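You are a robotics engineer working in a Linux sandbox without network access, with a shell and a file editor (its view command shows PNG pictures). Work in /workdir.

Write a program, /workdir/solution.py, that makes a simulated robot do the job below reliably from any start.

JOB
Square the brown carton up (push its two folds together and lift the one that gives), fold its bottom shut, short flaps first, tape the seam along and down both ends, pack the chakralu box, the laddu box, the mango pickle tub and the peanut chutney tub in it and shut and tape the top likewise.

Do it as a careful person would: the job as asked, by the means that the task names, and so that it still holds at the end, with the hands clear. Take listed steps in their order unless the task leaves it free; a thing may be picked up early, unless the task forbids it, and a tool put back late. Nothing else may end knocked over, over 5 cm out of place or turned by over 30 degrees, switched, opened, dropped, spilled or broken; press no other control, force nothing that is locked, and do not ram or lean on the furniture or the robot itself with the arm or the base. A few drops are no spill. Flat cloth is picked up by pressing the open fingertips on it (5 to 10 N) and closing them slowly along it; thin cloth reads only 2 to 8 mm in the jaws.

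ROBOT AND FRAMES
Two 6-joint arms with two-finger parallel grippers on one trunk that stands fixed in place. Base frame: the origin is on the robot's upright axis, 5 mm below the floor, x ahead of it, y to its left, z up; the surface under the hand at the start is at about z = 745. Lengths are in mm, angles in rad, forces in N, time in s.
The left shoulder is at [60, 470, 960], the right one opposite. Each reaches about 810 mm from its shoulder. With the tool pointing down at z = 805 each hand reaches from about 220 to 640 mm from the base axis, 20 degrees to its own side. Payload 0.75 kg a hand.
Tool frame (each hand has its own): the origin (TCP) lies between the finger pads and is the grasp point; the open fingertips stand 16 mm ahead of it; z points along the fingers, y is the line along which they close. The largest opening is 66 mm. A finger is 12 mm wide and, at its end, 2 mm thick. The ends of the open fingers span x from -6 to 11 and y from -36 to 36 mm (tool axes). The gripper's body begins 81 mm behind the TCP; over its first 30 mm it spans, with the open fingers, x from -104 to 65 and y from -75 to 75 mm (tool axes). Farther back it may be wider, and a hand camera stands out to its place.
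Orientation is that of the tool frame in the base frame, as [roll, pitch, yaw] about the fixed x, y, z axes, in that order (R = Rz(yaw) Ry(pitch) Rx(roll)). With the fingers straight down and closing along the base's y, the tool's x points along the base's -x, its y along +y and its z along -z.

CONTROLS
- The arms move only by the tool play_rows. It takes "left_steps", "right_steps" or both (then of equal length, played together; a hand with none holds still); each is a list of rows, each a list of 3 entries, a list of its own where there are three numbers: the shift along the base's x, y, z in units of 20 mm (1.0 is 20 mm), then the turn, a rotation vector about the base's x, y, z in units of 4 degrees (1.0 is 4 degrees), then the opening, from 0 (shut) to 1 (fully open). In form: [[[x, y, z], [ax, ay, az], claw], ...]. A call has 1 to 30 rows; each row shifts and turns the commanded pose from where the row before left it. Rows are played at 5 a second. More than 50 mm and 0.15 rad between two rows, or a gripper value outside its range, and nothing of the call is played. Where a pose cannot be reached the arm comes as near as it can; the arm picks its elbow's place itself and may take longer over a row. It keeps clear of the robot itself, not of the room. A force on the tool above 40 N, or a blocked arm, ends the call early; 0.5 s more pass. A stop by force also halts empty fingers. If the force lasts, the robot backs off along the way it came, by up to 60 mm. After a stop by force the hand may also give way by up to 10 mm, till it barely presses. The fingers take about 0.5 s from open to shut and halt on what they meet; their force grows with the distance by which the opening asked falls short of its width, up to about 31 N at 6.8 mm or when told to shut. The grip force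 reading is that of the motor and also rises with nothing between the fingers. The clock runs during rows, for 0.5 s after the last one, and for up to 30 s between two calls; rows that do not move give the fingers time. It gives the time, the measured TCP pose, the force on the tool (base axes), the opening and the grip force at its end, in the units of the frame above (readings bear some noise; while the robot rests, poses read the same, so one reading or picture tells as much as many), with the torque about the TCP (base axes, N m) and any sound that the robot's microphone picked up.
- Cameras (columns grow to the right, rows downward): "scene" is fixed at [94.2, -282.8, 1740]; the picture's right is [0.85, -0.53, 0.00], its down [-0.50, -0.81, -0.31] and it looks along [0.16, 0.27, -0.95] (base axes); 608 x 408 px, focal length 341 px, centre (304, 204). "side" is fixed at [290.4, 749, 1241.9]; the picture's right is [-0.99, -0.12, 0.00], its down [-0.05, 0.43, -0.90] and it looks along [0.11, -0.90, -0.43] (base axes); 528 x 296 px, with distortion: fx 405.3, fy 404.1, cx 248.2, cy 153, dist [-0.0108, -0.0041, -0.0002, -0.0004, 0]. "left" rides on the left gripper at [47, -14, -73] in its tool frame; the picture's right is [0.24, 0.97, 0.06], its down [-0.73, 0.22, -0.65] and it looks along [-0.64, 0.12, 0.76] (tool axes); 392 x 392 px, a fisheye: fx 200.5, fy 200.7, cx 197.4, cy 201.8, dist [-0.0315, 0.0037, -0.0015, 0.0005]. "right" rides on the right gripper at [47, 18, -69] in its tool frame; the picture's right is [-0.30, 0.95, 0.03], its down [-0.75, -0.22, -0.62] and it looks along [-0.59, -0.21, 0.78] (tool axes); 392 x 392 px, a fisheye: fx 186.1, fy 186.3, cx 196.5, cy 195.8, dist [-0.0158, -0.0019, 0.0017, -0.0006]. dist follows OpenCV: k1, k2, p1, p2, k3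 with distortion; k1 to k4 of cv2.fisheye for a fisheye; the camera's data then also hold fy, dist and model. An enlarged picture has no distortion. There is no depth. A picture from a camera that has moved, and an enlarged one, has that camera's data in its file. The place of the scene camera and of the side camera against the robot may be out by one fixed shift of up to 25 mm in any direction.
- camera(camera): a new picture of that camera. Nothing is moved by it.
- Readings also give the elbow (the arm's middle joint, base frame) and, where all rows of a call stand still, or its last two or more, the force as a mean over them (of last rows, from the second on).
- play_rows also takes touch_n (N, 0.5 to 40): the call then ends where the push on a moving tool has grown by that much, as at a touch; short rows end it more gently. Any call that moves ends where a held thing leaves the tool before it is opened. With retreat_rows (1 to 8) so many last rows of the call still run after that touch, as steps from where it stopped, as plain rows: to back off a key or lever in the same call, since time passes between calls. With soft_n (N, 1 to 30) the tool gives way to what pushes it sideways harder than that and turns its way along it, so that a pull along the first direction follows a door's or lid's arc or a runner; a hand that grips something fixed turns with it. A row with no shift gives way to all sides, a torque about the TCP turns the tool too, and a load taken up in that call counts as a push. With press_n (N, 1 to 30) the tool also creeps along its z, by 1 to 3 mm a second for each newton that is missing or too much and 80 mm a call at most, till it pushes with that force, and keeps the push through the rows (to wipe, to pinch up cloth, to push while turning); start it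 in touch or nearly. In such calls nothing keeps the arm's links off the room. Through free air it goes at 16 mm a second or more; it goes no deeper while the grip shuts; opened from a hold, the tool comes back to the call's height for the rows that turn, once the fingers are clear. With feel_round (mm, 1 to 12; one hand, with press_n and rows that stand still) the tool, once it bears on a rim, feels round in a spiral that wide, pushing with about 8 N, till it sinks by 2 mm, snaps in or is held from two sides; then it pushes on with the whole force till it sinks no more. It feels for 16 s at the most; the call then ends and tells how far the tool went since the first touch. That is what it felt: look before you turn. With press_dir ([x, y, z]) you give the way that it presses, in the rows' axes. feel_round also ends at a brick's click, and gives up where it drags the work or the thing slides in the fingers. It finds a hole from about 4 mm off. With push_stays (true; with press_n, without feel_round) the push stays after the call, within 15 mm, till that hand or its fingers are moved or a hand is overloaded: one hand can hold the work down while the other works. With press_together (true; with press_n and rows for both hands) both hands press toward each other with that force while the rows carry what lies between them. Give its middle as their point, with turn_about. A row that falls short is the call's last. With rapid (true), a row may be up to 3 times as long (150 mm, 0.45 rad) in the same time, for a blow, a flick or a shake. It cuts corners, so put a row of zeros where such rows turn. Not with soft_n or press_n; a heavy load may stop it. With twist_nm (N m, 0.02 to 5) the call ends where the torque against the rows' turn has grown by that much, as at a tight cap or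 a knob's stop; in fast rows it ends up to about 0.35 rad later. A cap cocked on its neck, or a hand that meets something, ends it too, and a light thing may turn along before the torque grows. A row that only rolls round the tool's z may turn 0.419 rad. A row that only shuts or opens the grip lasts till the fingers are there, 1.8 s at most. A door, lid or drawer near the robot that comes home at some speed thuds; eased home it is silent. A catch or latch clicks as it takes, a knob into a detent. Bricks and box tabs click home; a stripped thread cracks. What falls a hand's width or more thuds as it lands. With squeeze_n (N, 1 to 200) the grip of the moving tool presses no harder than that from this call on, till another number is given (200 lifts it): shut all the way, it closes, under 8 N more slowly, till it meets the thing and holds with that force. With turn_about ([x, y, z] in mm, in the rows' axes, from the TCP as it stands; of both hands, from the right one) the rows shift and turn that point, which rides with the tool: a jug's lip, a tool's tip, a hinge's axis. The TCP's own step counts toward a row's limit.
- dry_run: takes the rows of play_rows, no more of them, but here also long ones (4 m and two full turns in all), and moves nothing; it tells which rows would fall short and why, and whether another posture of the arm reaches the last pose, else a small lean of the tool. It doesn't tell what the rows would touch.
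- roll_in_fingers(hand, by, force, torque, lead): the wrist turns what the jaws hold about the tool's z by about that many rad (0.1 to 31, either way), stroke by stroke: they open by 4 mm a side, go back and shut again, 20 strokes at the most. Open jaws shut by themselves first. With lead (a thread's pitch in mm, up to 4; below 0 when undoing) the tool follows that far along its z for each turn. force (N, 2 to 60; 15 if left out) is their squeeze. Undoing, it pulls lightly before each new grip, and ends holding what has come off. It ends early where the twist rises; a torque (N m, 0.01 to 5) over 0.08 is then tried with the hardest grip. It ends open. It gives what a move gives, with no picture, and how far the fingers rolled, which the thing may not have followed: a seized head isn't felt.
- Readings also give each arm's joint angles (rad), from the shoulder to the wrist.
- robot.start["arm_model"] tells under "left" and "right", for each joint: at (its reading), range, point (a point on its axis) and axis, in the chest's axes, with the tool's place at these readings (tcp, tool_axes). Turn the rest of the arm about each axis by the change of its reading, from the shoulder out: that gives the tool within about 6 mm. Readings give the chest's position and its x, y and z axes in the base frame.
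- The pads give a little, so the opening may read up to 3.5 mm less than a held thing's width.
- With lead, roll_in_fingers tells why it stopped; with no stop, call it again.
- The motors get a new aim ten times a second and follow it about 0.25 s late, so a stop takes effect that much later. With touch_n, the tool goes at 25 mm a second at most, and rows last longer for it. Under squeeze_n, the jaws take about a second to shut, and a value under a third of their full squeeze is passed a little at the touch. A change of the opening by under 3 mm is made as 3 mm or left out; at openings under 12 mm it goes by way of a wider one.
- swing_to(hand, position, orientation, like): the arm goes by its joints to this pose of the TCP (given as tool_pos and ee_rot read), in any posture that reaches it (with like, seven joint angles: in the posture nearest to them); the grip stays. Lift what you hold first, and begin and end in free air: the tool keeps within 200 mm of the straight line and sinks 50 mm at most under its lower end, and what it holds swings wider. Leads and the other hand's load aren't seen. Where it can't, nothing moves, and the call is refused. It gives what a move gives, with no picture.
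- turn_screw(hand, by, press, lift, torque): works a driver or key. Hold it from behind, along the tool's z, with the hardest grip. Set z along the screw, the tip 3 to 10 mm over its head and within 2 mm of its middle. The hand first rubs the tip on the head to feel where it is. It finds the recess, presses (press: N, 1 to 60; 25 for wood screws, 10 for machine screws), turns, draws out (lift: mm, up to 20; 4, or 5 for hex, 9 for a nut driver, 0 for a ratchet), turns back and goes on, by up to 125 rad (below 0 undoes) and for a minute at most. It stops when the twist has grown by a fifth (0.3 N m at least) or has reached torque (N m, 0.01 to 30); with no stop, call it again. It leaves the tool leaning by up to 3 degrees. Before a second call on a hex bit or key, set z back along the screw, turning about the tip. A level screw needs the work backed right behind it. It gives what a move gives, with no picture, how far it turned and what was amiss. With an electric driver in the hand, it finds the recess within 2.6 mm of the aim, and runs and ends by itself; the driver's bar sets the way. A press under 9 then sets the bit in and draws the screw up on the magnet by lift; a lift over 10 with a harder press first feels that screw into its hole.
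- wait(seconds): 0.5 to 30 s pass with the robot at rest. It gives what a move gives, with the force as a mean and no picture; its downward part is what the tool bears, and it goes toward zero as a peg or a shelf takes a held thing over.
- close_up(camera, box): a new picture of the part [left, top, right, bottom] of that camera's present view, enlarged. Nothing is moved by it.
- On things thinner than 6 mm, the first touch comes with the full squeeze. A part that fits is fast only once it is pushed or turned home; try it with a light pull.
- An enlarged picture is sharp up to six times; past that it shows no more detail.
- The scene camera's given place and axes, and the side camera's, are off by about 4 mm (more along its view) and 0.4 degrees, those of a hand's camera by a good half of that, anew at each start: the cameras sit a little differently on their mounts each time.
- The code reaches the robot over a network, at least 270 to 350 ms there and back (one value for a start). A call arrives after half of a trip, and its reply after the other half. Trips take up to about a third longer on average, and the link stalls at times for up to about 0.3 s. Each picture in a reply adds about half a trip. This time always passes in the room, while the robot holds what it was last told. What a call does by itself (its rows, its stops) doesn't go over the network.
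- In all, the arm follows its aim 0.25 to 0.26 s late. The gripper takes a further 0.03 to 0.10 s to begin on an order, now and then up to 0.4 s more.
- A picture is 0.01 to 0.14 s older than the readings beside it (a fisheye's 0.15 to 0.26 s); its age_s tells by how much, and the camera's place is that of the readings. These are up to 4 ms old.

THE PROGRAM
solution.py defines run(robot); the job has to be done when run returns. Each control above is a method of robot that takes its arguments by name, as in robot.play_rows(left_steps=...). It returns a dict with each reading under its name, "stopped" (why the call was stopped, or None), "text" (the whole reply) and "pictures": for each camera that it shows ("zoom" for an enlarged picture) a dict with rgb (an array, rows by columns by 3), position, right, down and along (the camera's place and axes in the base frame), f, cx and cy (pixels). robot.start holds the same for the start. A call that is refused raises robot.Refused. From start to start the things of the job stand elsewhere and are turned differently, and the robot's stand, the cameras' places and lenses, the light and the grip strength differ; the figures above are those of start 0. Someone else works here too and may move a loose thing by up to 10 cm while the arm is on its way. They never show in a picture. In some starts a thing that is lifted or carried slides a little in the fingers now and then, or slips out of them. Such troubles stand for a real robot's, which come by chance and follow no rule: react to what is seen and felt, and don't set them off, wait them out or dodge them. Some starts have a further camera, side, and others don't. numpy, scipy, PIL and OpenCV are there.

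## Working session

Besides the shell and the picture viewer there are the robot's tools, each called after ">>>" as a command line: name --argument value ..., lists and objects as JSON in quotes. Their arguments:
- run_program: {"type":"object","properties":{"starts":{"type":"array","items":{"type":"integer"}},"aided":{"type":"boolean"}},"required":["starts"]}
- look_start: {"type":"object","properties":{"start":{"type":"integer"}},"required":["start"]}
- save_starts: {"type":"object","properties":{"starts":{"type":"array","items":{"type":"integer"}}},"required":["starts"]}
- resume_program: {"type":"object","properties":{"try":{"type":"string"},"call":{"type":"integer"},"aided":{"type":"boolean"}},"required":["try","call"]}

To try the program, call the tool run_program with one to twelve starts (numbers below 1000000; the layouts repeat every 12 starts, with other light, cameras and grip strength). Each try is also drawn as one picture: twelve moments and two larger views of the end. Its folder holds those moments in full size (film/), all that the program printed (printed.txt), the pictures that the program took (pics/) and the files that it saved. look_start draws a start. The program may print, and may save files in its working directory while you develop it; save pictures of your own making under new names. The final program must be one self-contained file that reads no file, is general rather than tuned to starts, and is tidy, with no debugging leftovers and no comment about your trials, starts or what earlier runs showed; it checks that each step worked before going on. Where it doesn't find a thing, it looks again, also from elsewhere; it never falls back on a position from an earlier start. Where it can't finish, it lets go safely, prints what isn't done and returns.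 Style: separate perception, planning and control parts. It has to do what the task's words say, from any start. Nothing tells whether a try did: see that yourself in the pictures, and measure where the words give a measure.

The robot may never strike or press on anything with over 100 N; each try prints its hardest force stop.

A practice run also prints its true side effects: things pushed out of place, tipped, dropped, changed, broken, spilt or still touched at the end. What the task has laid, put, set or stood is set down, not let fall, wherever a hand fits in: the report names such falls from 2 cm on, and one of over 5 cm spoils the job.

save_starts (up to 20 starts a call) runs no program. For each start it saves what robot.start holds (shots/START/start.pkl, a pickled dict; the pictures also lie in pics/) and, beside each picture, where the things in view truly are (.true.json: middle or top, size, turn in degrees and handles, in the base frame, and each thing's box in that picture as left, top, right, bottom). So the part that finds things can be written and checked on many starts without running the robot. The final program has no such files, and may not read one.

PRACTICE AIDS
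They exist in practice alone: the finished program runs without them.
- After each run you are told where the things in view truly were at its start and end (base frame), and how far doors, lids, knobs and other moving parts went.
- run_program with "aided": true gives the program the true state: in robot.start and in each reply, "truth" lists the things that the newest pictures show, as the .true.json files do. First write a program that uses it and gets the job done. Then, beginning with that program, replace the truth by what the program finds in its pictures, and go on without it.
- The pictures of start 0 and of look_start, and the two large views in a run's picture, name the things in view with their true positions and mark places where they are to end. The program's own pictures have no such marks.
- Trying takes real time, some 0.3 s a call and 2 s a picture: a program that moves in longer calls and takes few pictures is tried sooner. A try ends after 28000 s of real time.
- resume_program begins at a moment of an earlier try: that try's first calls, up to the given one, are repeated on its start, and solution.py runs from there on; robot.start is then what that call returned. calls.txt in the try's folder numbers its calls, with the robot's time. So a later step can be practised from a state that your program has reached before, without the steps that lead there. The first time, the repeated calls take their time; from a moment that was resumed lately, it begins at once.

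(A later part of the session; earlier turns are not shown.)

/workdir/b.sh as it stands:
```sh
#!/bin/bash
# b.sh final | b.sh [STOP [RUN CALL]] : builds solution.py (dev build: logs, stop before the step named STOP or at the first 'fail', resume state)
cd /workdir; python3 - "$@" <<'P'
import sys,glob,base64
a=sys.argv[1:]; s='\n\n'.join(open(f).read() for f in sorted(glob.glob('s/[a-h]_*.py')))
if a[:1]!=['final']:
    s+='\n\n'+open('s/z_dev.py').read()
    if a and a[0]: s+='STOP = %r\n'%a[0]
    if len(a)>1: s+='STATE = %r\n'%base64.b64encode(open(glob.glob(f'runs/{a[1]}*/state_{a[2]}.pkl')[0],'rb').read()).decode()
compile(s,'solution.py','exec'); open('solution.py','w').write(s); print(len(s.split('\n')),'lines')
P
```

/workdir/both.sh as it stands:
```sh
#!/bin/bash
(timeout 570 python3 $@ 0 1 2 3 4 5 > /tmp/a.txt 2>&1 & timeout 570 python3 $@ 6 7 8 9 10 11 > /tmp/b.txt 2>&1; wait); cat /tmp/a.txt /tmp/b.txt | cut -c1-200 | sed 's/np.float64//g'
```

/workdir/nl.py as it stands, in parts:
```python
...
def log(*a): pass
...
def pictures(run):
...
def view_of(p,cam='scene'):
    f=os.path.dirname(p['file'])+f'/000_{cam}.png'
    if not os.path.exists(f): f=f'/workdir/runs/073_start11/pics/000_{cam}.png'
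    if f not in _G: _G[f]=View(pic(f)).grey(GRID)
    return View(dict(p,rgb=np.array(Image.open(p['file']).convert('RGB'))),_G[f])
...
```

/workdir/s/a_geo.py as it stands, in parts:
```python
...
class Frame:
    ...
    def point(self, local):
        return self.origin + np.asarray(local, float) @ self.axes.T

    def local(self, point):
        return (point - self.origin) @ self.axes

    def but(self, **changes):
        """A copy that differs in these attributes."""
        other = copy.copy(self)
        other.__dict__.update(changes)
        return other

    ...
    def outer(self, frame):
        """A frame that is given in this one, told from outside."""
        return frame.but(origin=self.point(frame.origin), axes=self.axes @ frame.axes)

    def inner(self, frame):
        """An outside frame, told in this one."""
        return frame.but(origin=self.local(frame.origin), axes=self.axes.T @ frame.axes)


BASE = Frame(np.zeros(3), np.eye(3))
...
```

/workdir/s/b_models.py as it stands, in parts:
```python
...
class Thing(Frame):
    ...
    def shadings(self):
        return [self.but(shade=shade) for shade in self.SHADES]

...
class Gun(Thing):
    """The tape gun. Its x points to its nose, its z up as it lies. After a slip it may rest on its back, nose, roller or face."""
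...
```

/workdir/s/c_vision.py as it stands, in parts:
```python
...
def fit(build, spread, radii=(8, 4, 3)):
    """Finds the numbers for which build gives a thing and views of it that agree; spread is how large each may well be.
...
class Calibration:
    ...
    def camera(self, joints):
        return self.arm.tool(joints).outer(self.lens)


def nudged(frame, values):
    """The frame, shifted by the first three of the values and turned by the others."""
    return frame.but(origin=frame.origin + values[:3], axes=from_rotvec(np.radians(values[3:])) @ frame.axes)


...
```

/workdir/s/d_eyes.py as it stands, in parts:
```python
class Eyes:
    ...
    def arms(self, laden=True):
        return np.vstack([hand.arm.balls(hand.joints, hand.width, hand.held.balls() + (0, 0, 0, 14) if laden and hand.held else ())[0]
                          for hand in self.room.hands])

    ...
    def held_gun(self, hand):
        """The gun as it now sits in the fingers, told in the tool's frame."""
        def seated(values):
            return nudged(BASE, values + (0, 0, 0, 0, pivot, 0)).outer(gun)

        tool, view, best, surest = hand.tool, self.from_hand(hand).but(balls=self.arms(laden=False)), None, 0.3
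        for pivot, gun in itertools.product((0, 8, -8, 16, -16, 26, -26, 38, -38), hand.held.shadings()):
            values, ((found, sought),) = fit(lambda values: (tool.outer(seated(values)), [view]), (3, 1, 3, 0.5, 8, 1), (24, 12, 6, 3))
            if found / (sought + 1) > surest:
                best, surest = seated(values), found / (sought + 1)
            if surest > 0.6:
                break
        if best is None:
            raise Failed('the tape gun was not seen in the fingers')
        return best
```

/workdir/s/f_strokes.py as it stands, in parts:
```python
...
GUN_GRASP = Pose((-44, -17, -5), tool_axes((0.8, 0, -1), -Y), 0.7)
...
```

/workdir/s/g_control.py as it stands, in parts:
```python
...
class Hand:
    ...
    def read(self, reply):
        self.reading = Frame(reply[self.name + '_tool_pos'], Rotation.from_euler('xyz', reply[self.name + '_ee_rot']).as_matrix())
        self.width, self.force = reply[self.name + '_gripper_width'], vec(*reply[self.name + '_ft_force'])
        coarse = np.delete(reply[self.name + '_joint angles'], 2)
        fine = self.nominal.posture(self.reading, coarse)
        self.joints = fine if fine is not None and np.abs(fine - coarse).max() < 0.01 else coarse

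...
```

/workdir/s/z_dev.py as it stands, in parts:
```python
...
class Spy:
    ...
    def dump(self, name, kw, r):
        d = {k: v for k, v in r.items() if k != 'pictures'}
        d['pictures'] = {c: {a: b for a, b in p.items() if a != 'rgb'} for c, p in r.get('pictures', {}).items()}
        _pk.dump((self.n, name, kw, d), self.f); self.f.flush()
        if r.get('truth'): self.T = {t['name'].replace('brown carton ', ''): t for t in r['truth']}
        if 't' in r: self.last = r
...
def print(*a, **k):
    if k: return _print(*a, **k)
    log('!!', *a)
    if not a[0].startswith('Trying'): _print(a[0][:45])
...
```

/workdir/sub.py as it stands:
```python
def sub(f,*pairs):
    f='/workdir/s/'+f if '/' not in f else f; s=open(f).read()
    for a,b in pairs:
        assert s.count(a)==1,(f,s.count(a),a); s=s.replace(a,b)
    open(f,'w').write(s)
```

```bash
cd /workdir && sed -n 12,60p nl.py; sed -n '/^class Gun/,/^class Good/p' s/b_models.py | head -70; ls runs/106_start104
```

```text
    with open(run+'/calls.pkl','rb') as f:
        while True:
            try: out.append(pickle.load(f))
            except EOFError: break
    return out
def truths(i):
    T={}
    for f in glob.glob(f'/workdir/shots/{i}/pics/*.true.json'):
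        for t in json.load(open(f))['things']: T[t['name'].replace('brown carton ','')]=t
    for c in calls(f'/workdir/runs/073_start{i}'):
        for t in c[3].get('truth') or []: T[t['name'].replace('brown carton ','')]=t
    return T
PANELS=[f'{s} bottom flap' for s in('front','right','back','left')]+['brown carton','right wall','back wall','left wall']+[f'{s} top flap' for s in('front','right','back','left')]
def flat_truth(T):
    c=Carton((400,0,750),rot(UP,-90)@rot(X,90),2); k=[i for i,n in enumerate(PANELS) if n in T]; b=np.array([T[PANELS[i]]['centre'] for i in k])
    x=least_squares(lambda x:(c.moved(x[:3],x[3]).shape().centres[k]-b).ravel(),np.zeros(4)).x
    return c.moved(x[:3],x[3])
def draw(view,*things,gain=90):
    im=np.clip(view.rgb*gain,0,255).astype(np.uint8).copy()
    for t in things:
        s=t.shape(); m=s.marks(t.grain/2); p=s.at(m); p=p[s.hit(view.origin,p-view.origin)>0.999]
        for u,ok in zip(view.project(p),view.sees(p)):
            if (u>=0).all() and (u<view.size).all(): im[int(u[1]),int(u[0])]=(0,255,255) if ok else (255,0,255)
    return im
def sheet(ims,cols=3,scale=1,f='v/m.png'):
    ims=[np.dstack([np.uint8(i*255)]*3) if i.ndim==2 else i for i in ims]
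    w=max(i.shape[1] for i in ims); h=max(i.shape[0] for i in ims); M=np.zeros((h*-(-len(ims)//cols),w*cols,3),np.uint8)
    for k,i in enumerate(ims): M[k//cols*h:k//cols*h+i.shape[0],k%cols*w:k%cols*w+i.shape[1]]=i
    Image.fromarray(cv2.resize(M,None,fx=scale,fy=scale,interpolation=cv2.INTER_AREA)).save('/workdir/'+f)
def lastrun(k=1): return sorted(glob.glob('/workdir/runs/*'),key=os.path.getmtime)[-k]
GRID=np.array([(x,y,740.) for x in range(320,640,15) for y in range(-500,450,15)])
def readq(r,h):
    A=Arm(1 if h=='left' else -1); q=np.delete(np.array(r[h+'_joint angles'],float),2)
    return A.posture(Frame(r[h+'_tool_pos'],Rotation.from_euler('xyz',r[h+'_ee_rot']).as_matrix()),q)
def pictures(run):
    "(call number, camera, picture, last readings, last truth) of each picture that the program took"
    fs=[f for f in sorted(glob.glob(run+'/pics/*.png'),key=lambda f:int(os.path.basename(f).split('_')[0])) if '/000_' not in f]; out=[]; C=calls(run)
    if not os.path.exists(run+'/pics/000_scene.png'): fs=fs[len(C[0][3]['pictures']):]
    for n,name,kw,r in C:
        if 'left_tool_pos' in r: last=r
        if name in('camera','close_up'):
            p=dict(next(iter(r['pictures'].values())),file=fs[len(out)]); out.append((n,kw['camera'],p,last,{t['name'].replace('brown carton ',''):t for t in r.get('truth') or []}))
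    return out
_G={}
def view_of(p,cam='scene'):
    f=os.path.dirname(p['file'])+f'/000_{cam}.png'
    if not os.path.exists(f): f=f'/workdir/runs/073_start11/pics/000_{cam}.png'
    if f not in _G: _G[f]=View(pic(f)).grey(GRID)
    return View(dict(p,rgb=np.array(Image.open(p['file']).convert('RGB'))),_G[f])
class Gun(Thing):
    """The tape gun. Its x points to its nose, its z up as it lies. After a slip it may rest on its back, nose, roller or face."""
    colour = 'warm'
    RESTS = [np.eye(3), rot(Y, -21.5) @ rot(X, -90), rot(Y, 49) @ rot(X, -90), rot(Y, -7) @ rot(X, 90), rot(X, 180)]
    ROLLER, ROLL, MASS = vec(141.5, -50.5, 2), vec(36, 10, 1), vec(20, 0, -3)
    ROLLER_RADIUS, WEIGHT, SQUEEZE = 12.0, 2.5, 200
    HANDLE, TAPE = block((-88, -17, 0), (64, 9.8, 14)), block((109, -14, 1), (55, 0.5, 24), -62.4)

    @staticmethod
    def fills(opening):
        return opening > 11

    def shape(self):
        tape = self.TAPE if abs(self.axes[2, 2]) < 0.5 else []  # seen edge-on while the gun lies
        return Boxes(self.HANDLE + tape + cylinder(self.ROLL, 53.6, 25, 12)).placed(self)

    def solid(self):
        return Boxes(self.HANDLE + cylinder(self.ROLL, 54, 29, 4) + block((118, -36, 0), (42, 18, 29), -32)).placed(self)

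    def is_told_by(self, marks):
        """Its round roll alone does not tell which way it points."""
        return (marks[:, 0] == 0).sum() >= 14

    def balls(self):
        handle = [(x, -17, 0, 19) for x in (-140, -115, -90, -65, -40)]
        roll = [(*(self.ROLL + rot(UP, a) @ X * 28), 33) for a in range(0, 360, 60)]
        nose = [(x, y, z, r) for x, y, r in ((141.5, -50.5, 13), (122, -38, 16), (100, -26, 20)) for z in (-16, 0, 16)]
        balls = np.array(handle + roll + nose)
        return np.column_stack([self.point(balls[:, :3]), balls[:, 3]])

    def rested(self, table):
        rims = (self.ROLLER, self.ROLLER_RADIUS, 29), (self.ROLL, 54, 26), ((-143, -17, 0), 10, 14)
        feet = [(x + r * cos(a), y + r * sin(a), side * z) for (x, y, _), r, z in rims for a in range(0, 360, 20) for side in (-1, 1)]
        return self.moved(UP * (table - self.point(feet)[:, 2].min()))


class Leaflet(Thing):
    """The leaflet that leans behind the work. Its origin is the middle of its lower edge."""
    colour, grain, step, period = 'white', 7.0, 3, 54
    SHADES = 1.0, 0.6, 0.3

    def shape(self):
        axes = rot(X, 57)
        return Boxes([(axes @ vec(0, 148.5, 1), axes, (210, 148.5, 1))]).placed(self)


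class Arm:
    """The kinematics of one arm, whose joints and base may stand a little off what is read."""
    UPPER, CRANK, FORE, HAND, STRENGTH = 305.9, 0.1965, 300.0, 200.0, 10.7
    LOW = vec(-3.054, -1.815, 0.035, -3.054, -1.832, -3.054)
    HIGH = vec(3.054, 1.221, 3.106, 3.054, 2.199, 3.054)

    def __init__(self, side, offsets=(0,) * 6, shift=(0, 0, 0), tilt=(0, 0)):
        self.side, self.offsets = side, np.radians(offsets)
        self.shoulder, self.base = vec(60, 470 * side, 959.8) + shift, from_rotvec(np.radians([*tilt, 0]))
        self.signs = vec(-side, 1, 1, -side, 1, -side)

    @staticmethod
    def turns(axis, angles):
        """Rotations about y (axis 1) or z (axis 2), as many as there are angles."""
        i, j = (axis + 1) % 3, (axis + 2) % 3
        turns = np.zeros(np.shape(angles) + (3, 3))
        turns[..., axis, axis] = 1
        turns[..., i, i] = turns[..., j, j] = np.cos(angles)
        turns[..., j, i] = np.sin(angles)
        turns[..., i, j] = -turns[..., j, i]
        return turns

    def links(self, q):
        """For one posture or many: the elbow's, wrist's and tool's places, and the axes after joints 1, 4 and 6."""
calls.txt
film
film.png
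pics
printed.txt
solution.py
```

```bash
cd /workdir && sed -n 125,160p s/z_dev.py && ./b.sh
```

```text
class _U(_pk.Unpickler):
    def persistent_load(self, k): return D['spy'] if k == 'robot' else globals()[k]
class Enough(Exception): pass
_print = print
def print(*a, **k):
    if k: return _print(*a, **k)
    log('!!', *a)
    if not a[0].startswith('Trying'): _print(a[0][:45])
@hook(Job, 'attempt')
def _(old, job, title, *a):
    n = D['spy'].n; log('==', title, 't', D['spy'].last.get('t'), 'wall %.0f cpu %.0f' % (_time.time() - D['t0'], _time.process_time()))
    with open('state_%d.pkl' % n, 'wb') as f: _P(f).dump((job, n, D.get('conv')))
    if STOP and any(s in title for s in STOP.split('|')): raise Enough()
    ok = old(job, title, *a)
    if 'calibrate' in title and ok:
        log('  ', D['fits'][-1], D['x'][4:], 'table %.1f' % job.room.table); t = true_thing('carton', job.carton)
        if t is not None: D['conv'] = job.carton.origin - t.origin, job.carton.yaw - t.yaw; log('  conv', *D['conv'])
    return ok
@hook(Job, 'recover')
def _(old, job, failure):
    if STOP and 'fail' in STOP: raise Enough()
    old(job, failure)
def run(robot):
    D['spy'] = spy = Spy(robot); D['t0'] = _time.time()
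    if STATE:
        job, spy.n, conv = _U(_io.BytesIO(_b64.b64decode(STATE))).load()
        if conv is not None: D['conv'] = conv
    else: job = Job(spy)
    try: job.do()
    except Enough: pass
    except Exception: log(_tb.format_exc()); raise
    log('== end t', spy.last.get('t'), 'wall %.0f' % (_time.time() - D['t0']))
2232 lines
```

>>> run_program --starts '[104,96]' --aided true

```text
start 104: the program ran to its end; ended at 3793 s after 1460 calls; force stops 0; side effects: none; picture: runs/107_start104/film.png
truly, at the start (base frame, mm): brown carton middle [399.0, 40.0, 733.0], turned -87.0 degrees; chakralu box middle [411.0, 296.0, 750.0], turned -8.0 degrees; brown carton inside top [355.0, 38.0, 809.0], turned -87.0 degrees; laddu box middle [503.0, 370.0, 749.0], turned -25.0 degrees; mango pickle tub middle [329.0, -280.0, 750.0], turned -72.0 degrees; peanut chutney tub middle [448.0, -258.0, 750.0], turned -67.0 degrees; brown carton left wall middle [397.0, 75.0, 739.0], turned to 2.0 degrees (shut 90.0, open 0.0); brown carton back bottom flap middle [317.0, -114.0, 742.0], turned to 0.0 degrees (shut 90.0, open 0.0); brown carton left top flap middle [482.0, 79.0, 739.0], turned to 0.0 degrees (shut 90.0, open 0.0); brown carton left bottom flap middle [313.0, 71.0, 739.0], turned to 0.0 degrees (shut 90.0, open 0.0); brown carton back wall middle [406.0, -109.0, 742.0], turned to 178.0 degrees (shut 90.0, open 0.0); brown carton right bottom flap middle [323.0, -148.0, 735.0], turned to -0.0 degrees (shut 90.0, open 0.0); brown carton right wall middle [408.0, -145.0, 735.0], turned to 2.0 degrees (shut 90.0, open 0.0); brown carton front top flap middle [488.0, 45.0, 733.0], turned to 0.0 degrees (shut 90.0, open 0.0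); brown carton front bottom flap middle [310.0, 36.0, 733.0], turned to 0.0 degrees (shut 90.0, open 0.0); brown carton back top flap middle [495.0, -105.0, 742.0], turned to 0.0 degrees (shut 90.0, open 0.0)
truly, at the end (base frame, mm): brown carton middle [479.0, -75.0, 783.0], turned -58.0 degrees; chakralu box middle [479.0, -161.0, 757.0], turned 32.0 degrees; brown carton inside top [414.0, -115.0, 739.0], turned -58.0 degrees; laddu box middle [408.0, -41.0, 756.0], turned 32.0 degrees; mango pickle tub middle [447.0, -93.0, 753.0], turned -103.0 degrees; peanut chutney tub middle [383.0, -131.0, 753.0], turned 109.0 degrees
truly, parts that move: brown carton left wall turns from 90 (shut) to 0 (open) degrees: 2 at the start, 2 to 135 on the way, 89.9 at the end; brown carton back bottom flap turns from 90 (shut) to 0 (open) degrees: 0 at the start, 0 to 90.6 on the way, 90 at the end; brown carton left top flap turns from 90 (shut) to 0 (open) degrees: 0 at the start, 0 to 124.9 on the way, 90 at the end; brown carton left bottom flap turns from 90 (shut) to 0 (open) degrees: 0 at the start, 0 to 128.9 on the way, 89.7 at the end; brown carton back wall turns from 90 (shut) to 0 (open) degrees: 178 at the start, 45 to 178 on the way, 90.1 at the end; brown carton right bottom flap turns from 90 (shut) to 0 (open) degrees: -0 at the start, -0 to 130.7 on the way, 89.7 at the end; brown carton right wall turns from 90 (shut) to 0 (open) degrees: 2 at the start, 2 to 135 on the way, 89.9 at the end; brown carton front top flap turns from 90 (shut) to 0 (open) degrees: 0 at the start, -1.2 to 90.6 on the way, 90.3 at the end
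The carton is packed and taped.

start 96: the program ran to its end; ended at 2274 s after 806 calls; force stops 0; side effects: none; picture: runs/107_start96/film.png
truly, at the start (base frame, mm): brown carton middle [362.0, -12.0, 747.0], turned -93.0 degrees; chakralu box middle [543.0, 200.0, 763.0], turned 178.0 degrees; brown carton inside top [317.0, -10.0, 824.0], turned -93.0 degrees; laddu box middle [318.0, 220.0, 762.0], turned -150.0 degrees; mango pickle tub middle [238.0, -368.0, 765.0], turned -81.0 degrees; peanut chutney tub middle [361.0, -332.0, 765.0], turned -88.0 degrees; brown carton left bottom flap middle [279.0, 27.0, 753.0], turned to 0.0 degrees (shut 90.0, open 0.0); brown carton back wall middle [355.0, -162.0, 756.0], turned to 178.0 degrees (shut 90.0, open 0.0); brown carton left wall middle [363.0, 23.0, 753.0], turned to 2.0 degrees (shut 90.0, open 0.0); brown carton front bottom flap middle [273.0, -8.0, 747.0], turned to 0.0 degrees (shut 90.0, open 0.0); brown carton back top flap middle [443.0, -166.0, 756.0], turned to 0.0 degrees (shut 90.0, open 0.0); brown carton back bottom flap middle [266.0, -157.0, 756.0], turned to 0.0 degrees (shut 90.0, open 0.0); brown carton left top flap middle [448.0, 19.0, 753.0], turned to 0.0 degrees (shut 90.0, open 0.0); brown carton front top flap middle [451.0, -16.0, 747.0], turned to 0.0 degrees (shut 90.0, open 0.0); red tape gun middle [429.0, -516.0, 774.0], turned -39.0 degrees
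truly, at the end (base frame, mm): brown carton middle [469.0, -131.0, 797.0], turned -52.0 degrees; chakralu box middle [479.0, -214.0, 770.0], turned -141.0 degrees; brown carton inside top [408.0, -178.0, 753.0], turned -52.0 degrees; laddu box middle [399.0, -107.0, 769.0], turned -142.0 degrees; mango pickle tub middle [437.0, -157.0, 768.0], turned 165.0 degrees; peanut chutney tub middle [380.0, -202.0, 768.0], turned 100.0 degrees; red tape gun middle [433.0, -512.0, 774.0], turned -39.0 degrees; brown carton back wall middle [347.0, -226.0, 797.0], turned to 90.3 degrees (shut 90.0, open 0.0); brown carton back top flap middle [378.0, -202.0, 848.0], turned to 90.2 degrees (shut 90.0, open 0.0); brown carton right top flap middle [453.0, -237.0, 844.0], turned to 90.0 degrees (shut 90.0, open 0.0); brown carton right wall middle [476.0, -267.0, 797.0], turned to 89.7 degrees (shut 90.0, open 0.0)
truly, parts that move: brown carton left bottom flap turns from 90 (shut) to 0 (open) degrees: 0 at the start, 0 to 126.1 on the way, 89.7 at the end; brown carton back wall turns from 90 (shut) to 0 (open) degrees: 178 at the start, 45 to 178 on the way, 90.3 at the end; brown carton left wall turns from 90 (shut) to 0 (open) degrees: 2 at the start, 2 to 135 on the way, 89.7 at the end; brown carton front bottom flap turns from 90 (shut) to 0 (open) degrees: 0 at the start, -2.3 to 90.3 on the way, 90 at the end; brown carton back top flap turns from 90 (shut) to 0 (open) degrees: 0 at the start, -0.2 to 90.3 on the way, 90.2 at the end; brown carton back bottom flap turns from 90 (shut) to 0 (open) degrees: 0 at the start, -1.2 to 90.5 on the way, 90 at the end; brown carton left top flap turns from 90 (shut) to 0 (open) degrees: 0 at the start, 0 to 125.4 on the way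, 90 at the end; brown carton front top flap turns from 90 (shut) to 0 (open) degrees: 0 at the start, -1.1 to 90.6 on the way, 90.3 at the end
The carton is packed and taped.
```

```bash
cd /workdir && grep -n "!!\|roller err\|held gun\|== tape" runs/107_start104/log.txt | cut -c1-160; n=$(grep -n "roller err" runs/107_start104/log.txt | sed -n 1p | cut -d: -f1); sed -n "$((n-3)),$((n+32))p" runs/107_start104/log.txt | cut -c1-170
```

```text
74:#299 == tape the bottom t 763.4 wall 509 cpu 32
98:#358   held gun [ 2.   0.9  4.4 -1.2  6.6 -0.6] [[64, 103]]
99:#358     roller err [ -0.9 -23.3   0.2]
122:#383 !! Trying to tape the bottom: no tape was heard to come off the roll.
135:#430   held gun [ 5.6  1.8  0.6 -0.9  6.  -1.3] [[70, 104]]
136:#430     roller err [ -2.  -26.3  -0.2]
159:#455 !! Trying to tape the bottom: no tape was heard to come off the roll.
172:#503   held gun [ 3.2  1.6  4.6 -1.1  5.8 -1. ] [[67, 110]]
173:#503     roller err [ -2.7 -20.8  -1.3]
196:#528 !! Trying to tape the bottom: no tape was heard to come off the roll.
209:#574   held gun [ 1.5  1.3  5.1 -1.4  6.  -0.8] [[71, 107]]
210:#574     roller err [ -2.8 -21.6   0.1]
233:#599 !! Trying to tape the bottom: no tape was heard to come off the roll.
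246:#644   held gun [ 1.6  1.2  5.9 -1.2  6.9 -0.7] [[69, 110]]
247:#644     roller err [ -1.9 -22.9  -0.7]
270:#669 !! Trying to tape the bottom: no tape was heard to come off the roll.
283:#714   held gun [-3.1  0.4  0.7  0.2 -2.3 -0.2] [[63, 111], [85, 97]]
284:#714     roller err [0.1 3.2 1.4]
418:#1021 == tape the top t 2691.4 wall 2642 cpu 134
433:#1063   held gun [-0.   0.9  7.1 -1.2  6.4 -0.6] [[74, 111]]
434:#1063     roller err [ -2.  -18.7  -0.4]
457:#1088 !! Trying to tape the top: no tape was heard to come off the roll.
470:#1136   held gun [-0.4  0.6  8.2 -1.4  7.1 -0.4] [[74, 110]]
471:#1136     roller err [ -1.9 -19.2   1. ]
494:#1161 !! Trying to tape the top: no tape was heard to come off the roll.
507:#1210   held gun [ 4.3  1.7  0.7 -0.7  5.7 -1.1] [[66, 106]]
508:#1210     roller err [ -1.6 -26.7  -0.1]
531:#1235 !! Trying to tape the top: no tape was heard to come off the roll.
544:#1285   held gun [ 5.8  1.1  4.1 -1.   6.6 -0.4] [[64, 103]]
545:#1285     roller err [ -1.8 -18.6  -1.1]
568:#1310 !! Trying to tape the top: no tape was heard to come off the roll.
582:#1359   held gun [-2.1  0.4  0.4  0.2 -1.4 -0. ] [[51, 93], [98, 120]]
583:#1359     roller err [0.9 7.2 1.7]
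644:#1460 !! The carton is packed and taped.
#356      hold l [ 7.8 -4.3 47. ] F23 w33 | c [ 406. -180.  857.] -52 0 tip 0 sk 90 [90, 90, 90, 90]
#357   see carton [ 409.3 -179.5  857.9] -51.9 roll 0 skew 90 | err [3.7 0.6 0.5] -0.0 roll 0 tip 0 skew 90 [[90, 90, 90, 90], [1, -1, 1, 0]] [106, 125] r25
#358   held gun [ 2.   0.9  4.4 -1.2  6.6 -0.6] [[64, 103]]
#358     roller err [ -0.9 -23.3   0.2]
#359       press z5 F0.0 read [132.   1.   6.] p140 w21.8 true [136.  24.   9.] p140 c [-2. -3.] rips 0
#360       press z5 F3.0 read [121.  -0.   8.] p140 w21.8 true [126.  26.   9.] p140 c [-2. -3.] rips 0
#361       press z5 F4.0 read [120.  -0.   8.] p140 w21.8 true [125.  21.   9.] p140 c [-2. -3.] rips 0
#362       press z5 F5.0 read [119.  -1.   8.] p141 w22.1 true [125.  23.   7.] p140 c [-2. -3.] rips 0
#363       press z5 F6.0 read [118.  -2.  10.] p141 w22.1 true [125.  21.   5.] p139 c [-2. -3.] rips 0
#364       press z5 F7.0 read [117.  -2.  10.] p141 w22.1 true [126.  22.   4.] p138 c [-2. -3.] rips 0
#365       press z5 F0.0 read [130.   1.   4.] p140 w22.1 true [139.  24.  -2.] p137 c [-2. -3.] rips 0
#366       press z22 F0.0 read [130.   0.  22.] p140 w22.1 true [139.  25.  18.] p137 c [-2. -3.] rips 0
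#367       press z22 F3.0 read [117.  -0.  26.] p141 w22.1 true [124.  25.  22.] p139 c [-2. -3.] rips 0
#368       press z22 F4.0 read [117.  -0.  26.] p141 w22.1 true [124.  25.  22.] p139 c [-2. -3.] rips 0
#369       press z22 F5.0 read [117.  -0.  26.] p141 w22.1 true [124.  25.  22.] p139 c [-2. -3.] rips 0
#370       press z22 F6.0 read [117.  -0.  26.] p141 w22.1 true [125.  25.  20.] p138 c [-2. -3.] rips 0
#371       press z22 F7.0 read [116.  -1.  26.] p141 w22.4 true [126.  26.  19.] p138 c [-2. -3.] rips 0
#372       press z22 F0.0 read [130.   0.  22.] p140 w22.4 true [139.  24.  16.] p137 c [-2. -3.] rips 0
#373       press z39 F0.0 read [130.   1.  40.] p140 w22.4 true [140.  27.  34.] p136 c [-2. -3.] rips 0
#374       press z39 F3.0 read [116.   0.  43.] p141 w22.4 true [124.  24.  37.] p138 c [-2. -3.] rips 0
#375       press z39 F4.0 read [116.   0.  43.] p141 w22.4 true [124.  24.  37.] p138 c [-2. -3.] rips 0
#376       press z39 F5.0 read [116.  -0.  43.] p141 w22.4 true [124.  24.  36.] p138 c [-2. -3.] rips 0
#377       press z39 F6.0 read [116.  -0.  43.] p141 w22.4 true [125.  26.  35.] p138 c [-2. -3.] rips 0
#378       press z39 F7.0 read [114.  -1.  44.] p141 w22.4 true [124.  26.  37.] p138 c [-3. -3.] rips 0
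#379       press z39 F0.0 read [130.   1.  39.] p140 w22.4 true [141.  27.  31.] p136 c [-2. -3.] rips 0
#383      right part r [ 0.4 -0.4 -4. ] F13 w22 roller [41.6 24.6 66.2] | c [ 406. -179.  857.] -51 0 tip 0 sk 90 [90, 90, 90, 90]
#383 !! Trying to tape the bottom: no tape was heard to come off the roll.
#399      ready r [ 0.4 -1.6 -1.1] F6 w46
#403   see tape [ 693.6 -441.   760.4] -15.1 [124, 135] r40
#404   see carton [ 409.6 -178.8  857.9] -51.4 roll 0 skew 90 | err [3.4 0.6 0.7] 0.2 roll 0 tip 0 skew 90 [[53, 87, -1, -1], [1, -1, -1, -1]] [182, 195] r40
#409  at ['over', 'reach', 'lift'] r  0.23
#411   see tape [ 693.8 -443.6  760.4] -14.8 | err [5.8 2.4 0.4] 0.2 tilt 0 [144, 167] r20
#412      over r [ 1.3 -0.3  0.1] F5 w46
#414   see tape [ 694.2 -443.5  760.4] -15.0 | err [6.2 2.5 0.4] -0.0 tilt 0 [152, 169] r20
#415      reach r [-0.2 -1.7 -0.5] F12 w46
#419      lift r [ 0.4 -1.2 -2.9] F19 w22
```

```bash
cd /workdir && cat > t60.py <<'P'
# held_gun: all starts of the fit, with score and the roller's lateral error
from nl import *
import re,nl
class U(pickle.Unpickler):
    def persistent_load(s,k): return None if k=='robot' else getattr(nl,k,None)
runs=sorted(glob.glob('runs/097_*')+glob.glob('runs/103_*')+glob.glob('runs/107_*'))[int(sys.argv[1])::2]; OUT=[]
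for run in runs:
    L=open(run+'/log.txt').read().split('\n'); P=pictures(run); S=sorted(int(f.split('_')[-1][:-4]) for f in glob.glob(run+'/state_*.pkl'))
    for k,l in enumerate(L):
        if 'roller err' not in l: continue
        n=int(l.split()[0][1:]); err=np.array(l.split('[')[1][:-1].split(),float); x0=np.array(L[k-1].split('[')[1].split(']')[0].split(),float)
        job=U(open(run+'/state_%d.pkl'%max(s for s in S if s<n),'rb')).load()[0]; E=job.eyes; h=job.right
        _,_,p2,last,_=[x for x in P if x[0]<=n and x[1]=='right'][-1]
        for H in job.rig.hands: H.read(last)
        h.held=GUN_GRASP.inner(Gun(BASE.origin,BASE.axes)); cam=h.calibration.camera(h.joints); tool=h.tool
        view=view_of(p2,'right').but(origin=cam.origin,axes=cam.axes,balls=E.arms(laden=False))
        OUT.append((run[-12:],n,err,x0,tool,view,h.held))
pickle.dump(OUT,open('/tmp/hg%s.pkl'%sys.argv[1],'wb')); print(len(OUT))
P
cat > t61.py <<'P'
from nl import *
import nl,__main__
for run,n,err,x0,tool,view,held in pickle.load(open('/tmp/hg%s.pkl'%sys.argv[1],'rb')):
    R=[]; t=time.time()
    for pivot,(j,gun) in itertools.product((0,8,-8,16,-16,26,-26,38,-38),enumerate(held.shadings())):
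        seated=lambda v:nudged(BASE,v+(0,0,0,0,pivot,0)).outer(gun)
        v,((f,s),)=fit(lambda v:(tool.outer(seated(v)),[view]),(3,1,3,0.5,8,1),(24,12,6,3))
        R.append((f/(s+1),f,pivot,j,v[4]+pivot,held.local(seated(v).point(Gun.ROLLER))[2]-2))
    old=None;best=0.3
    for r in R:
        if r[0]>best: best,old=r[0],r
        if best>0.6: break
    F=lambda r:'%.2f(%d) s%d/%d piv%.0f dz%.0f'%r
    top=max(R); other=max([r for r in R if abs(r[5]-top[5])>7],default=None)
    print(run,n,'err %.0f'%err[1],'| old',F(old),'| top',F(top),'| other',other and F(other),'%.1fs'%(time.time()-t),flush=True)
P
(python3 t60.py 0 & python3 t60.py 1; wait) 2>&1 | tail -5; (timeout 500 python3 t61.py 0 > /tmp/a.txt 2>&1 & timeout 500 python3 t61.py 1 > /tmp/b.txt 2>&1; wait); cat /tmp/a.txt /tmp/b.txt | sort | cut -c1-150
```

```text
22
35
/097_start60 324 err -2 | old 0.88(63) s0/1 piv-1 dz-6 | top 0.88(63) s0/1 piv-1 dz-6 | other 0.46(31) s38/1 piv1 dz3 1.2s
/097_start60 726 err 1 | old 0.80(56) s0/1 piv-3 dz-8 | top 0.82(60) s26/1 piv-2 dz-7 | other 0.51(45) s8/0 piv11 dz35 1.4s
/097_start61 361 err 1 | old 0.69(70) s0/0 piv2 dz-3 | top 0.78(79) s-16/1 piv2 dz-2 | other 0.44(37) s38/0 piv9 dz21 1.2s
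/097_start61 745 err 3 | old 0.67(63) s0/0 piv1 dz1 | top 0.77(67) s26/1 piv1 dz2 | other 0.63(52) s26/0 piv12 dz30 1.3s
/097_start62 325 err 0 | old 0.81(63) s0/1 piv-2 dz-5 | top 0.81(63) s16/1 piv-2 dz-5 | other 0.43(29) s38/1 piv3 dz6 1.1s
/097_start62 706 err 0 | old 0.82(61) s0/1 piv-2 dz-7 | top 0.82(61) s16/1 piv-2 dz-7 | other 0.45(42) s8/0 piv8 dz24 1.4s
/097_start63 374 err 1 | old 0.61(60) s0/0 piv-1 dz-4 | top 0.76(74) s-8/1 piv-1 dz-4 | other 0.47(39) s26/0 piv12 dz37 1.2s
/097_start63 779 err 0 | old 0.79(95) s0/1 piv-2 dz-6 | top 0.79(95) s16/1 piv-2 dz-6 | other 0.35(31) s26/0 piv10 dz31 1.3s
/097_start64 354 err -6 | old 0.61(55) s0/0 piv2 dz3 | top 0.74(63) s26/1 piv1 dz3 | other 0.38(32) s38/0 piv8 dz24 1.4s
/097_start64 741 err -8 | old 0.70(58) s0/1 piv2 dz5 | top 0.72(58) s26/1 piv2 dz6 | other 0.52(46) s8/0 piv12 dz34 1.5s
/097_start64 853 err -4 | old 0.65(53) s0/1 piv1 dz4 | top 0.67(54) s26/1 piv1 dz4 | other 0.60(54) s0/0 piv14 dz37 1.4s
/097_start65 377 err 2 | old 0.77(49) s0/1 piv-4 dz-14 | top 0.79(52) s26/1 piv-3 dz-12 | other 0.52(32) s16/0 piv4 dz11 1.3s
/097_start65 538 err -0 | old 0.85(56) s0/1 piv-1 dz-7 | top 0.85(58) s26/1 piv-1 dz-7 | other 0.55(35) s-8/0 piv9 dz29 1.5s
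/097_start65 898 err -1 | old 0.82(53) s0/1 piv-1 dz-4 | top 0.82(53) s16/1 piv-1 dz-4 | other 0.55(48) s-8/0 piv6 dz18 1.7s
/097_start67 328 err -3 | old 0.78(59) s0/1 piv-0 dz-3 | top 0.78(59) s26/1 piv-0 dz-3 | other 0.44(31) s26/0 piv11 dz32 1.4s
/097_start67 731 err -3 | old 0.78(60) s0/1 piv-1 dz-4 | top 0.83(79) s26/1 piv-1 dz-4 | other 0.54(38) s16/0 piv13 dz39 1.4s
/097_start68 343 err 6 | old 0.79(61) s0/1 piv-1 dz-1 | top 0.82(63) s-16/1 piv-0 dz-1 | other 0.55(43) s8/0 piv12 dz34 1.4s
/097_start68 688 err 6 | old 0.75(56) s0/1 piv-1 dz-3 | top 0.75(58) s26/1 piv-0 dz-2 | other 0.59(51) s8/0 piv13 dz31 1.4s
/097_start69 340 err 9 | old 0.74(63) s0/1 piv-0 dz-3 | top 0.74(64) s26/1 piv-0 dz-3 | other 0.43(39) s26/0 piv3 dz5 1.3s
/097_start69 734 err 13 | old 0.79(66) s0/1 piv-2 dz-7 | top 0.79(67) s-16/1 piv-2 dz-7 | other 0.39(36) s26/0 piv6 dz14 1.4s
/097_start70 329 err -9 | old 0.67(56) s0/1 piv-1 dz-2 | top 0.70(58) s16/1 piv-1 dz-2 | other 0.57(43) s26/0 piv11 dz34 1.5s
/097_start70 426 err -12 | old 0.63(53) s-26/1 piv-0 dz-3 | top 0.63(53) s-26/1 piv-0 dz-3 | other 0.52(41) s26/0 piv8 dz20 1.4s
/097_start70 784 err -6 | old 0.72(61) s0/1 piv-1 dz-4 | top 0.73(61) s-16/1 piv-1 dz-4 | other 0.57(43) s16/0 piv10 dz31 1.4s
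/103_start72 334 err 2 | old 0.79(89) s0/1 piv-4 dz-13 | top 0.80(90) s26/1 piv-4 dz-13 | other 0.31(25) s16/0 piv18 dz60 1.3s
/103_start72 703 err 0 | old 0.76(82) s0/1 piv-4 dz-12 | top 0.79(85) s26/1 piv-3 dz-11 | other 0.35(29) s16/0 piv11 dz33 1.2s
/103_start73 362 err 1 | old 0.60(55) s-16/1 piv-2 dz-9 | top 0.60(55) s-16/1 piv-2 dz-9 | other 0.58(50) s26/1 piv2 dz2 1.4s
/103_start73 730 err 3 | old 0.72(66) s0/1 piv-3 dz-11 | top 0.72(66) s16/1 piv-2 dz-10 | other 0.41(30) s26/0 piv11 dz35 1.4s
/103_start74 322 err -4 | old 0.78(53) s0/1 piv-1 dz-2 | top 0.82(58) s26/1 piv-1 dz-3 | other 0.45(28) s26/0 piv8 dz22 1.2s
/103_start74 683 err -1 | old 0.79(52) s0/1 piv-2 dz-5 | top 0.81(55) s26/1 piv-2 dz-5 | other 0.42(27) s38/1 piv2 dz7 1.1s
/103_start75 328 err 2 | old 0.84(67) s0/1 piv-2 dz-8 | top 0.84(67) s0/1 piv-2 dz-8 | other 0.45(34) s8/0 piv1 dz1 1.2s
/103_start76 342 err -3 | old 0.63(56) s0/0 piv-1 dz-6 | top 0.74(66) s16/1 piv-0 dz-3 | other 0.46(37) s38/0 piv5 dz12 1.1s
/103_start76 731 err -7 | old 0.65(60) s0/1 piv-1 dz-5 | top 0.66(67) s16/1 piv-1 dz-5 | other 0.44(39) s16/0 piv12 dz29 1.1s
/103_start78 373 err -0 | old 0.63(59) s0/0 piv-2 dz-9 | top 0.80(73) s38/1 piv-1 dz-5 | other 0.47(42) s26/0 piv8 dz21 1.1s
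/103_start78 750 err 0 | old 0.60(59) s0/0 piv-3 dz-11 | top 0.77(70) s26/1 piv-2 dz-7 | other 0.55(46) s26/0 piv9 dz30 1.1s
/103_start79 343 err -5 | old 0.76(62) s0/1 piv2 dz4 | top 0.84(84) s26/1 piv2 dz3 | other 0.45(42) s16/0 piv17 dz47 1.2s
/103_start79 736 err -3 | old 0.77(68) s0/1 piv2 dz-4 | top 0.79(68) s-16/1 piv2 dz-4 | other 0.44(41) s16/0 piv12 dz34 1.2s
/103_start80 357 err 2 | old 0.74(58) s0/1 piv-0 dz-4 | top 0.76(59) s26/1 piv-0 dz-3 | other 0.54(40) s16/0 piv10 dz29 1.1s
/103_start80 729 err 6 | old 0.71(56) s0/1 piv-3 dz-10 | top 0.74(60) s26/1 piv-3 dz-10 | other 0.55(40) s26/0 piv11 dz34 1.1s
/103_start81 351 err 5 | old 0.65(55) s0/1 piv0 dz-1 | top 0.66(57) s-8/1 piv-0 dz-2 | other 0.58(47) s-26/0 piv-3 dz-10 1.2s
/103_start81 703 err 9 | old 0.70(55) s0/1 piv-0 dz-1 | top 0.73(60) s-26/1 piv-1 dz-2 | other 0.58(46) s26/1 piv5 dz12 1.3s
/103_start82 348 err -13 | old 0.69(61) s0/1 piv1 dz0 | top 0.74(65) s38/1 piv1 dz-0 | other 0.49(43) s16/0 piv9 dz28 1.1s
/103_start82 697 err -9 | old 0.73(59) s0/1 piv-5 dz-16 | top 0.76(59) s26/1 piv-5 dz-16 | other 0.49(37) s16/0 piv4 dz18 1.1s
/103_start83 359 err 4 | old 0.76(57) s0/1 piv-3 dz-11 | top 0.78(59) s38/1 piv-3 dz-11 | other 0.43(32) s16/0 piv6 dz20 1.1s
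/103_start83 739 err 3 | old 0.85(85) s0/1 piv0 dz-1 | top 0.85(85) s16/1 piv0 dz-1 | other 0.59(48) s0/0 piv12 dz37 1.1s
/107_start96 353 err 1 | old 0.84(65) s0/1 piv-3 dz-11 | top 0.87(80) s26/1 piv-3 dz-11 | other 0.49(32) s38/1 piv-1 dz-3 1.1s
/107_start96 747 err 0 | old 0.79(57) s0/1 piv-3 dz-11 | top 0.81(62) s26/1 piv-3 dz-12 | other 0.50(34) s26/0 piv6 dz19 1.0s
107_start104 1063 err -19 | old 0.66(74) s0/0 piv6 dz16 | top 0.78(70) s-26/1 piv-2 dz-7 | other 0.69(77) s-16/0 piv7 dz18 1.2s
107_start104 1136 err -19 | old 0.66(74) s0/0 piv7 dz16 | top 0.76(68) s8/1 piv-2 dz-8 | other 0.67(74) s8/0 piv7 dz18 1.2s
107_start104 1210 err -27 | old 0.63(67) s0/0 piv6 dz21 | top 0.77(75) s26/1 piv-2 dz-9 | other 0.65(73) s-8/0 piv6 dz16 1.2s
107_start104 1285 err -19 | old 0.64(67) s0/0 piv8 dz25 | top 0.75(65) s16/1 piv-1 dz-3 | other 0.64(67) s0/0 piv8 dz25 1.1s
107_start104 1359 err 7 | old 0.81(98) s0/1 piv-1 dz-6 | top 0.82(104) s26/1 piv-1 dz-6 | other 0.62(55) s26/0 piv10 dz27 1.2s
107_start104 358 err -23 | old 0.87(79) s0/1 piv-2 dz-9 | top 0.87(95) s26/1 piv-2 dz-9 | other 0.63(70) s16/0 piv5 dz16 1.2s
107_start104 430 err -26 | old 0.63(70) s0/0 piv6 dz17 | top 0.89(81) s16/1 piv-2 dz-9 | other 0.69(59) s26/0 piv7 dz27 1.2s
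107_start104 503 err -21 | old 0.63(70) s0/0 piv6 dz17 | top 0.90(115) s26/1 piv-2 dz-9 | other 0.68(72) s-8/0 piv7 dz25 1.1s
107_start104 574 err -22 | old 0.63(64) s0/0 piv6 dz17 | top 0.89(101) s26/1 piv-2 dz-10 | other 0.63(66) s8/0 piv6 dz23 1.2s
107_start104 644 err -23 | old 0.63(70) s0/0 piv7 dz19 | top 0.91(102) s26/1 piv-1 dz-6 | other 0.64(72) s8/0 piv7 dz25 1.2s
107_start104 714 err 3 | old 0.87(85) s0/1 piv-2 dz-10 | top 0.90(87) s26/1 piv-2 dz-9 | other 0.61(64) s38/1 piv-0 dz-2 1.1s
```

```bash
cd /workdir && python3 - <<'P'
import sys; sys.path.insert(0,'/workdir')
from sub import sub
sub('d_eyes.py',("""            if found / (sought + 1) > surest:
                best, surest = seated(values), found / (sought + 1)
            if surest > 0.6:
                break
""","""            sure = found / (sought + 1) - 0.004 * abs(pivot + values[4])
            if sure > surest:
                best, surest = seated(values), sure
"""),('''"""The gun as it now sits in the fingers, told in the tool's frame."""''','''"""The gun as it now sits in the fingers, told in the tool's frame. Of seats that fit alike, the least pivoted is taken."""'''))
P
tail -17 s/d_eyes.py; timeout 570 ./both.sh fk.py >/dev/null 2>&1; grep -c "calls" /tmp/a.txt /tmp/b.txt; grep "FAILED\|Trying\|Error" /tmp/a.txt /tmp/b.txt | head; ./b.sh final; python3 -m pyflakes solution.py 2>&1 | head
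```

```text
            raise Failed('the tape could not be seen')
        return bool((orange[:2][seen[:2]] > 1.5 * np.median(orange[2:][seen[2:]])).all())

    def held_gun(self, hand):
        """The gun as it now sits in the fingers, told in the tool's frame. Of seats that fit alike, the least pivoted is taken."""
        def seated(values):
            return nudged(BASE, values + (0, 0, 0, 0, pivot, 0)).outer(gun)

        tool, view, best, surest = hand.tool, self.from_hand(hand).but(balls=self.arms(laden=False)), None, 0.3
        for pivot, gun in itertools.product((0, 8, -8, 16, -16, 26, -26, 38, -38), hand.held.shadings()):
            values, ((found, sought),) = fit(lambda values: (tool.outer(seated(values)), [view]), (3, 1, 3, 0.5, 8, 1), (24, 12, 6, 3))
            sure = found / (sought + 1) - 0.004 * abs(pivot + values[4])
            if sure > surest:
                best, surest = seated(values), sure
        if best is None:
            raise Failed('the tape gun was not seen in the fingers')
        return best
/tmp/a.txt:6
/tmp/b.txt:6
2073 lines
python3.13: No module named pyflakes
```

```bash
cd /workdir && cp solution.py old/solution_108.py && rm -rf old/s_108 && cp -r s old/s_108 && head -30 solution.py && grep -n "open(\|truth\|pickle\.\|print(" solution.py
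```

```text
"""Squares up a carton, shuts and tapes its bottom, packs four goods in it, and shuts and tapes its top.

The parts, in order: geometry, models, perception, planning, control, and the job that ties them together.
Lengths are in mm and forces in N. Angles are in degrees, but for those of the joints.
"""
import collections
import contextlib
import copy
import itertools
import math

import cv2
import numpy as np
from scipy.optimize import least_squares
from scipy.spatial.transform import Rotation


class Failed(Exception):
    """A step could not be done as planned."""


class NoRoom(Failed):
    """No way to do a step could be planned."""


class InTheWay(NoRoom):
    """A loose thing blocks some ways, and cannot be set aside as things stand."""

    def __init__(self, name, ways):
        super().__init__(f'the {name} is in the way')
1801:        print('Not done: ' + '; '.join(step[0] for step in self.todo) + '.' if self.todo else 'The carton is packed and taped.')
1812:                print(f'Trying to {title}: {error}.')
```

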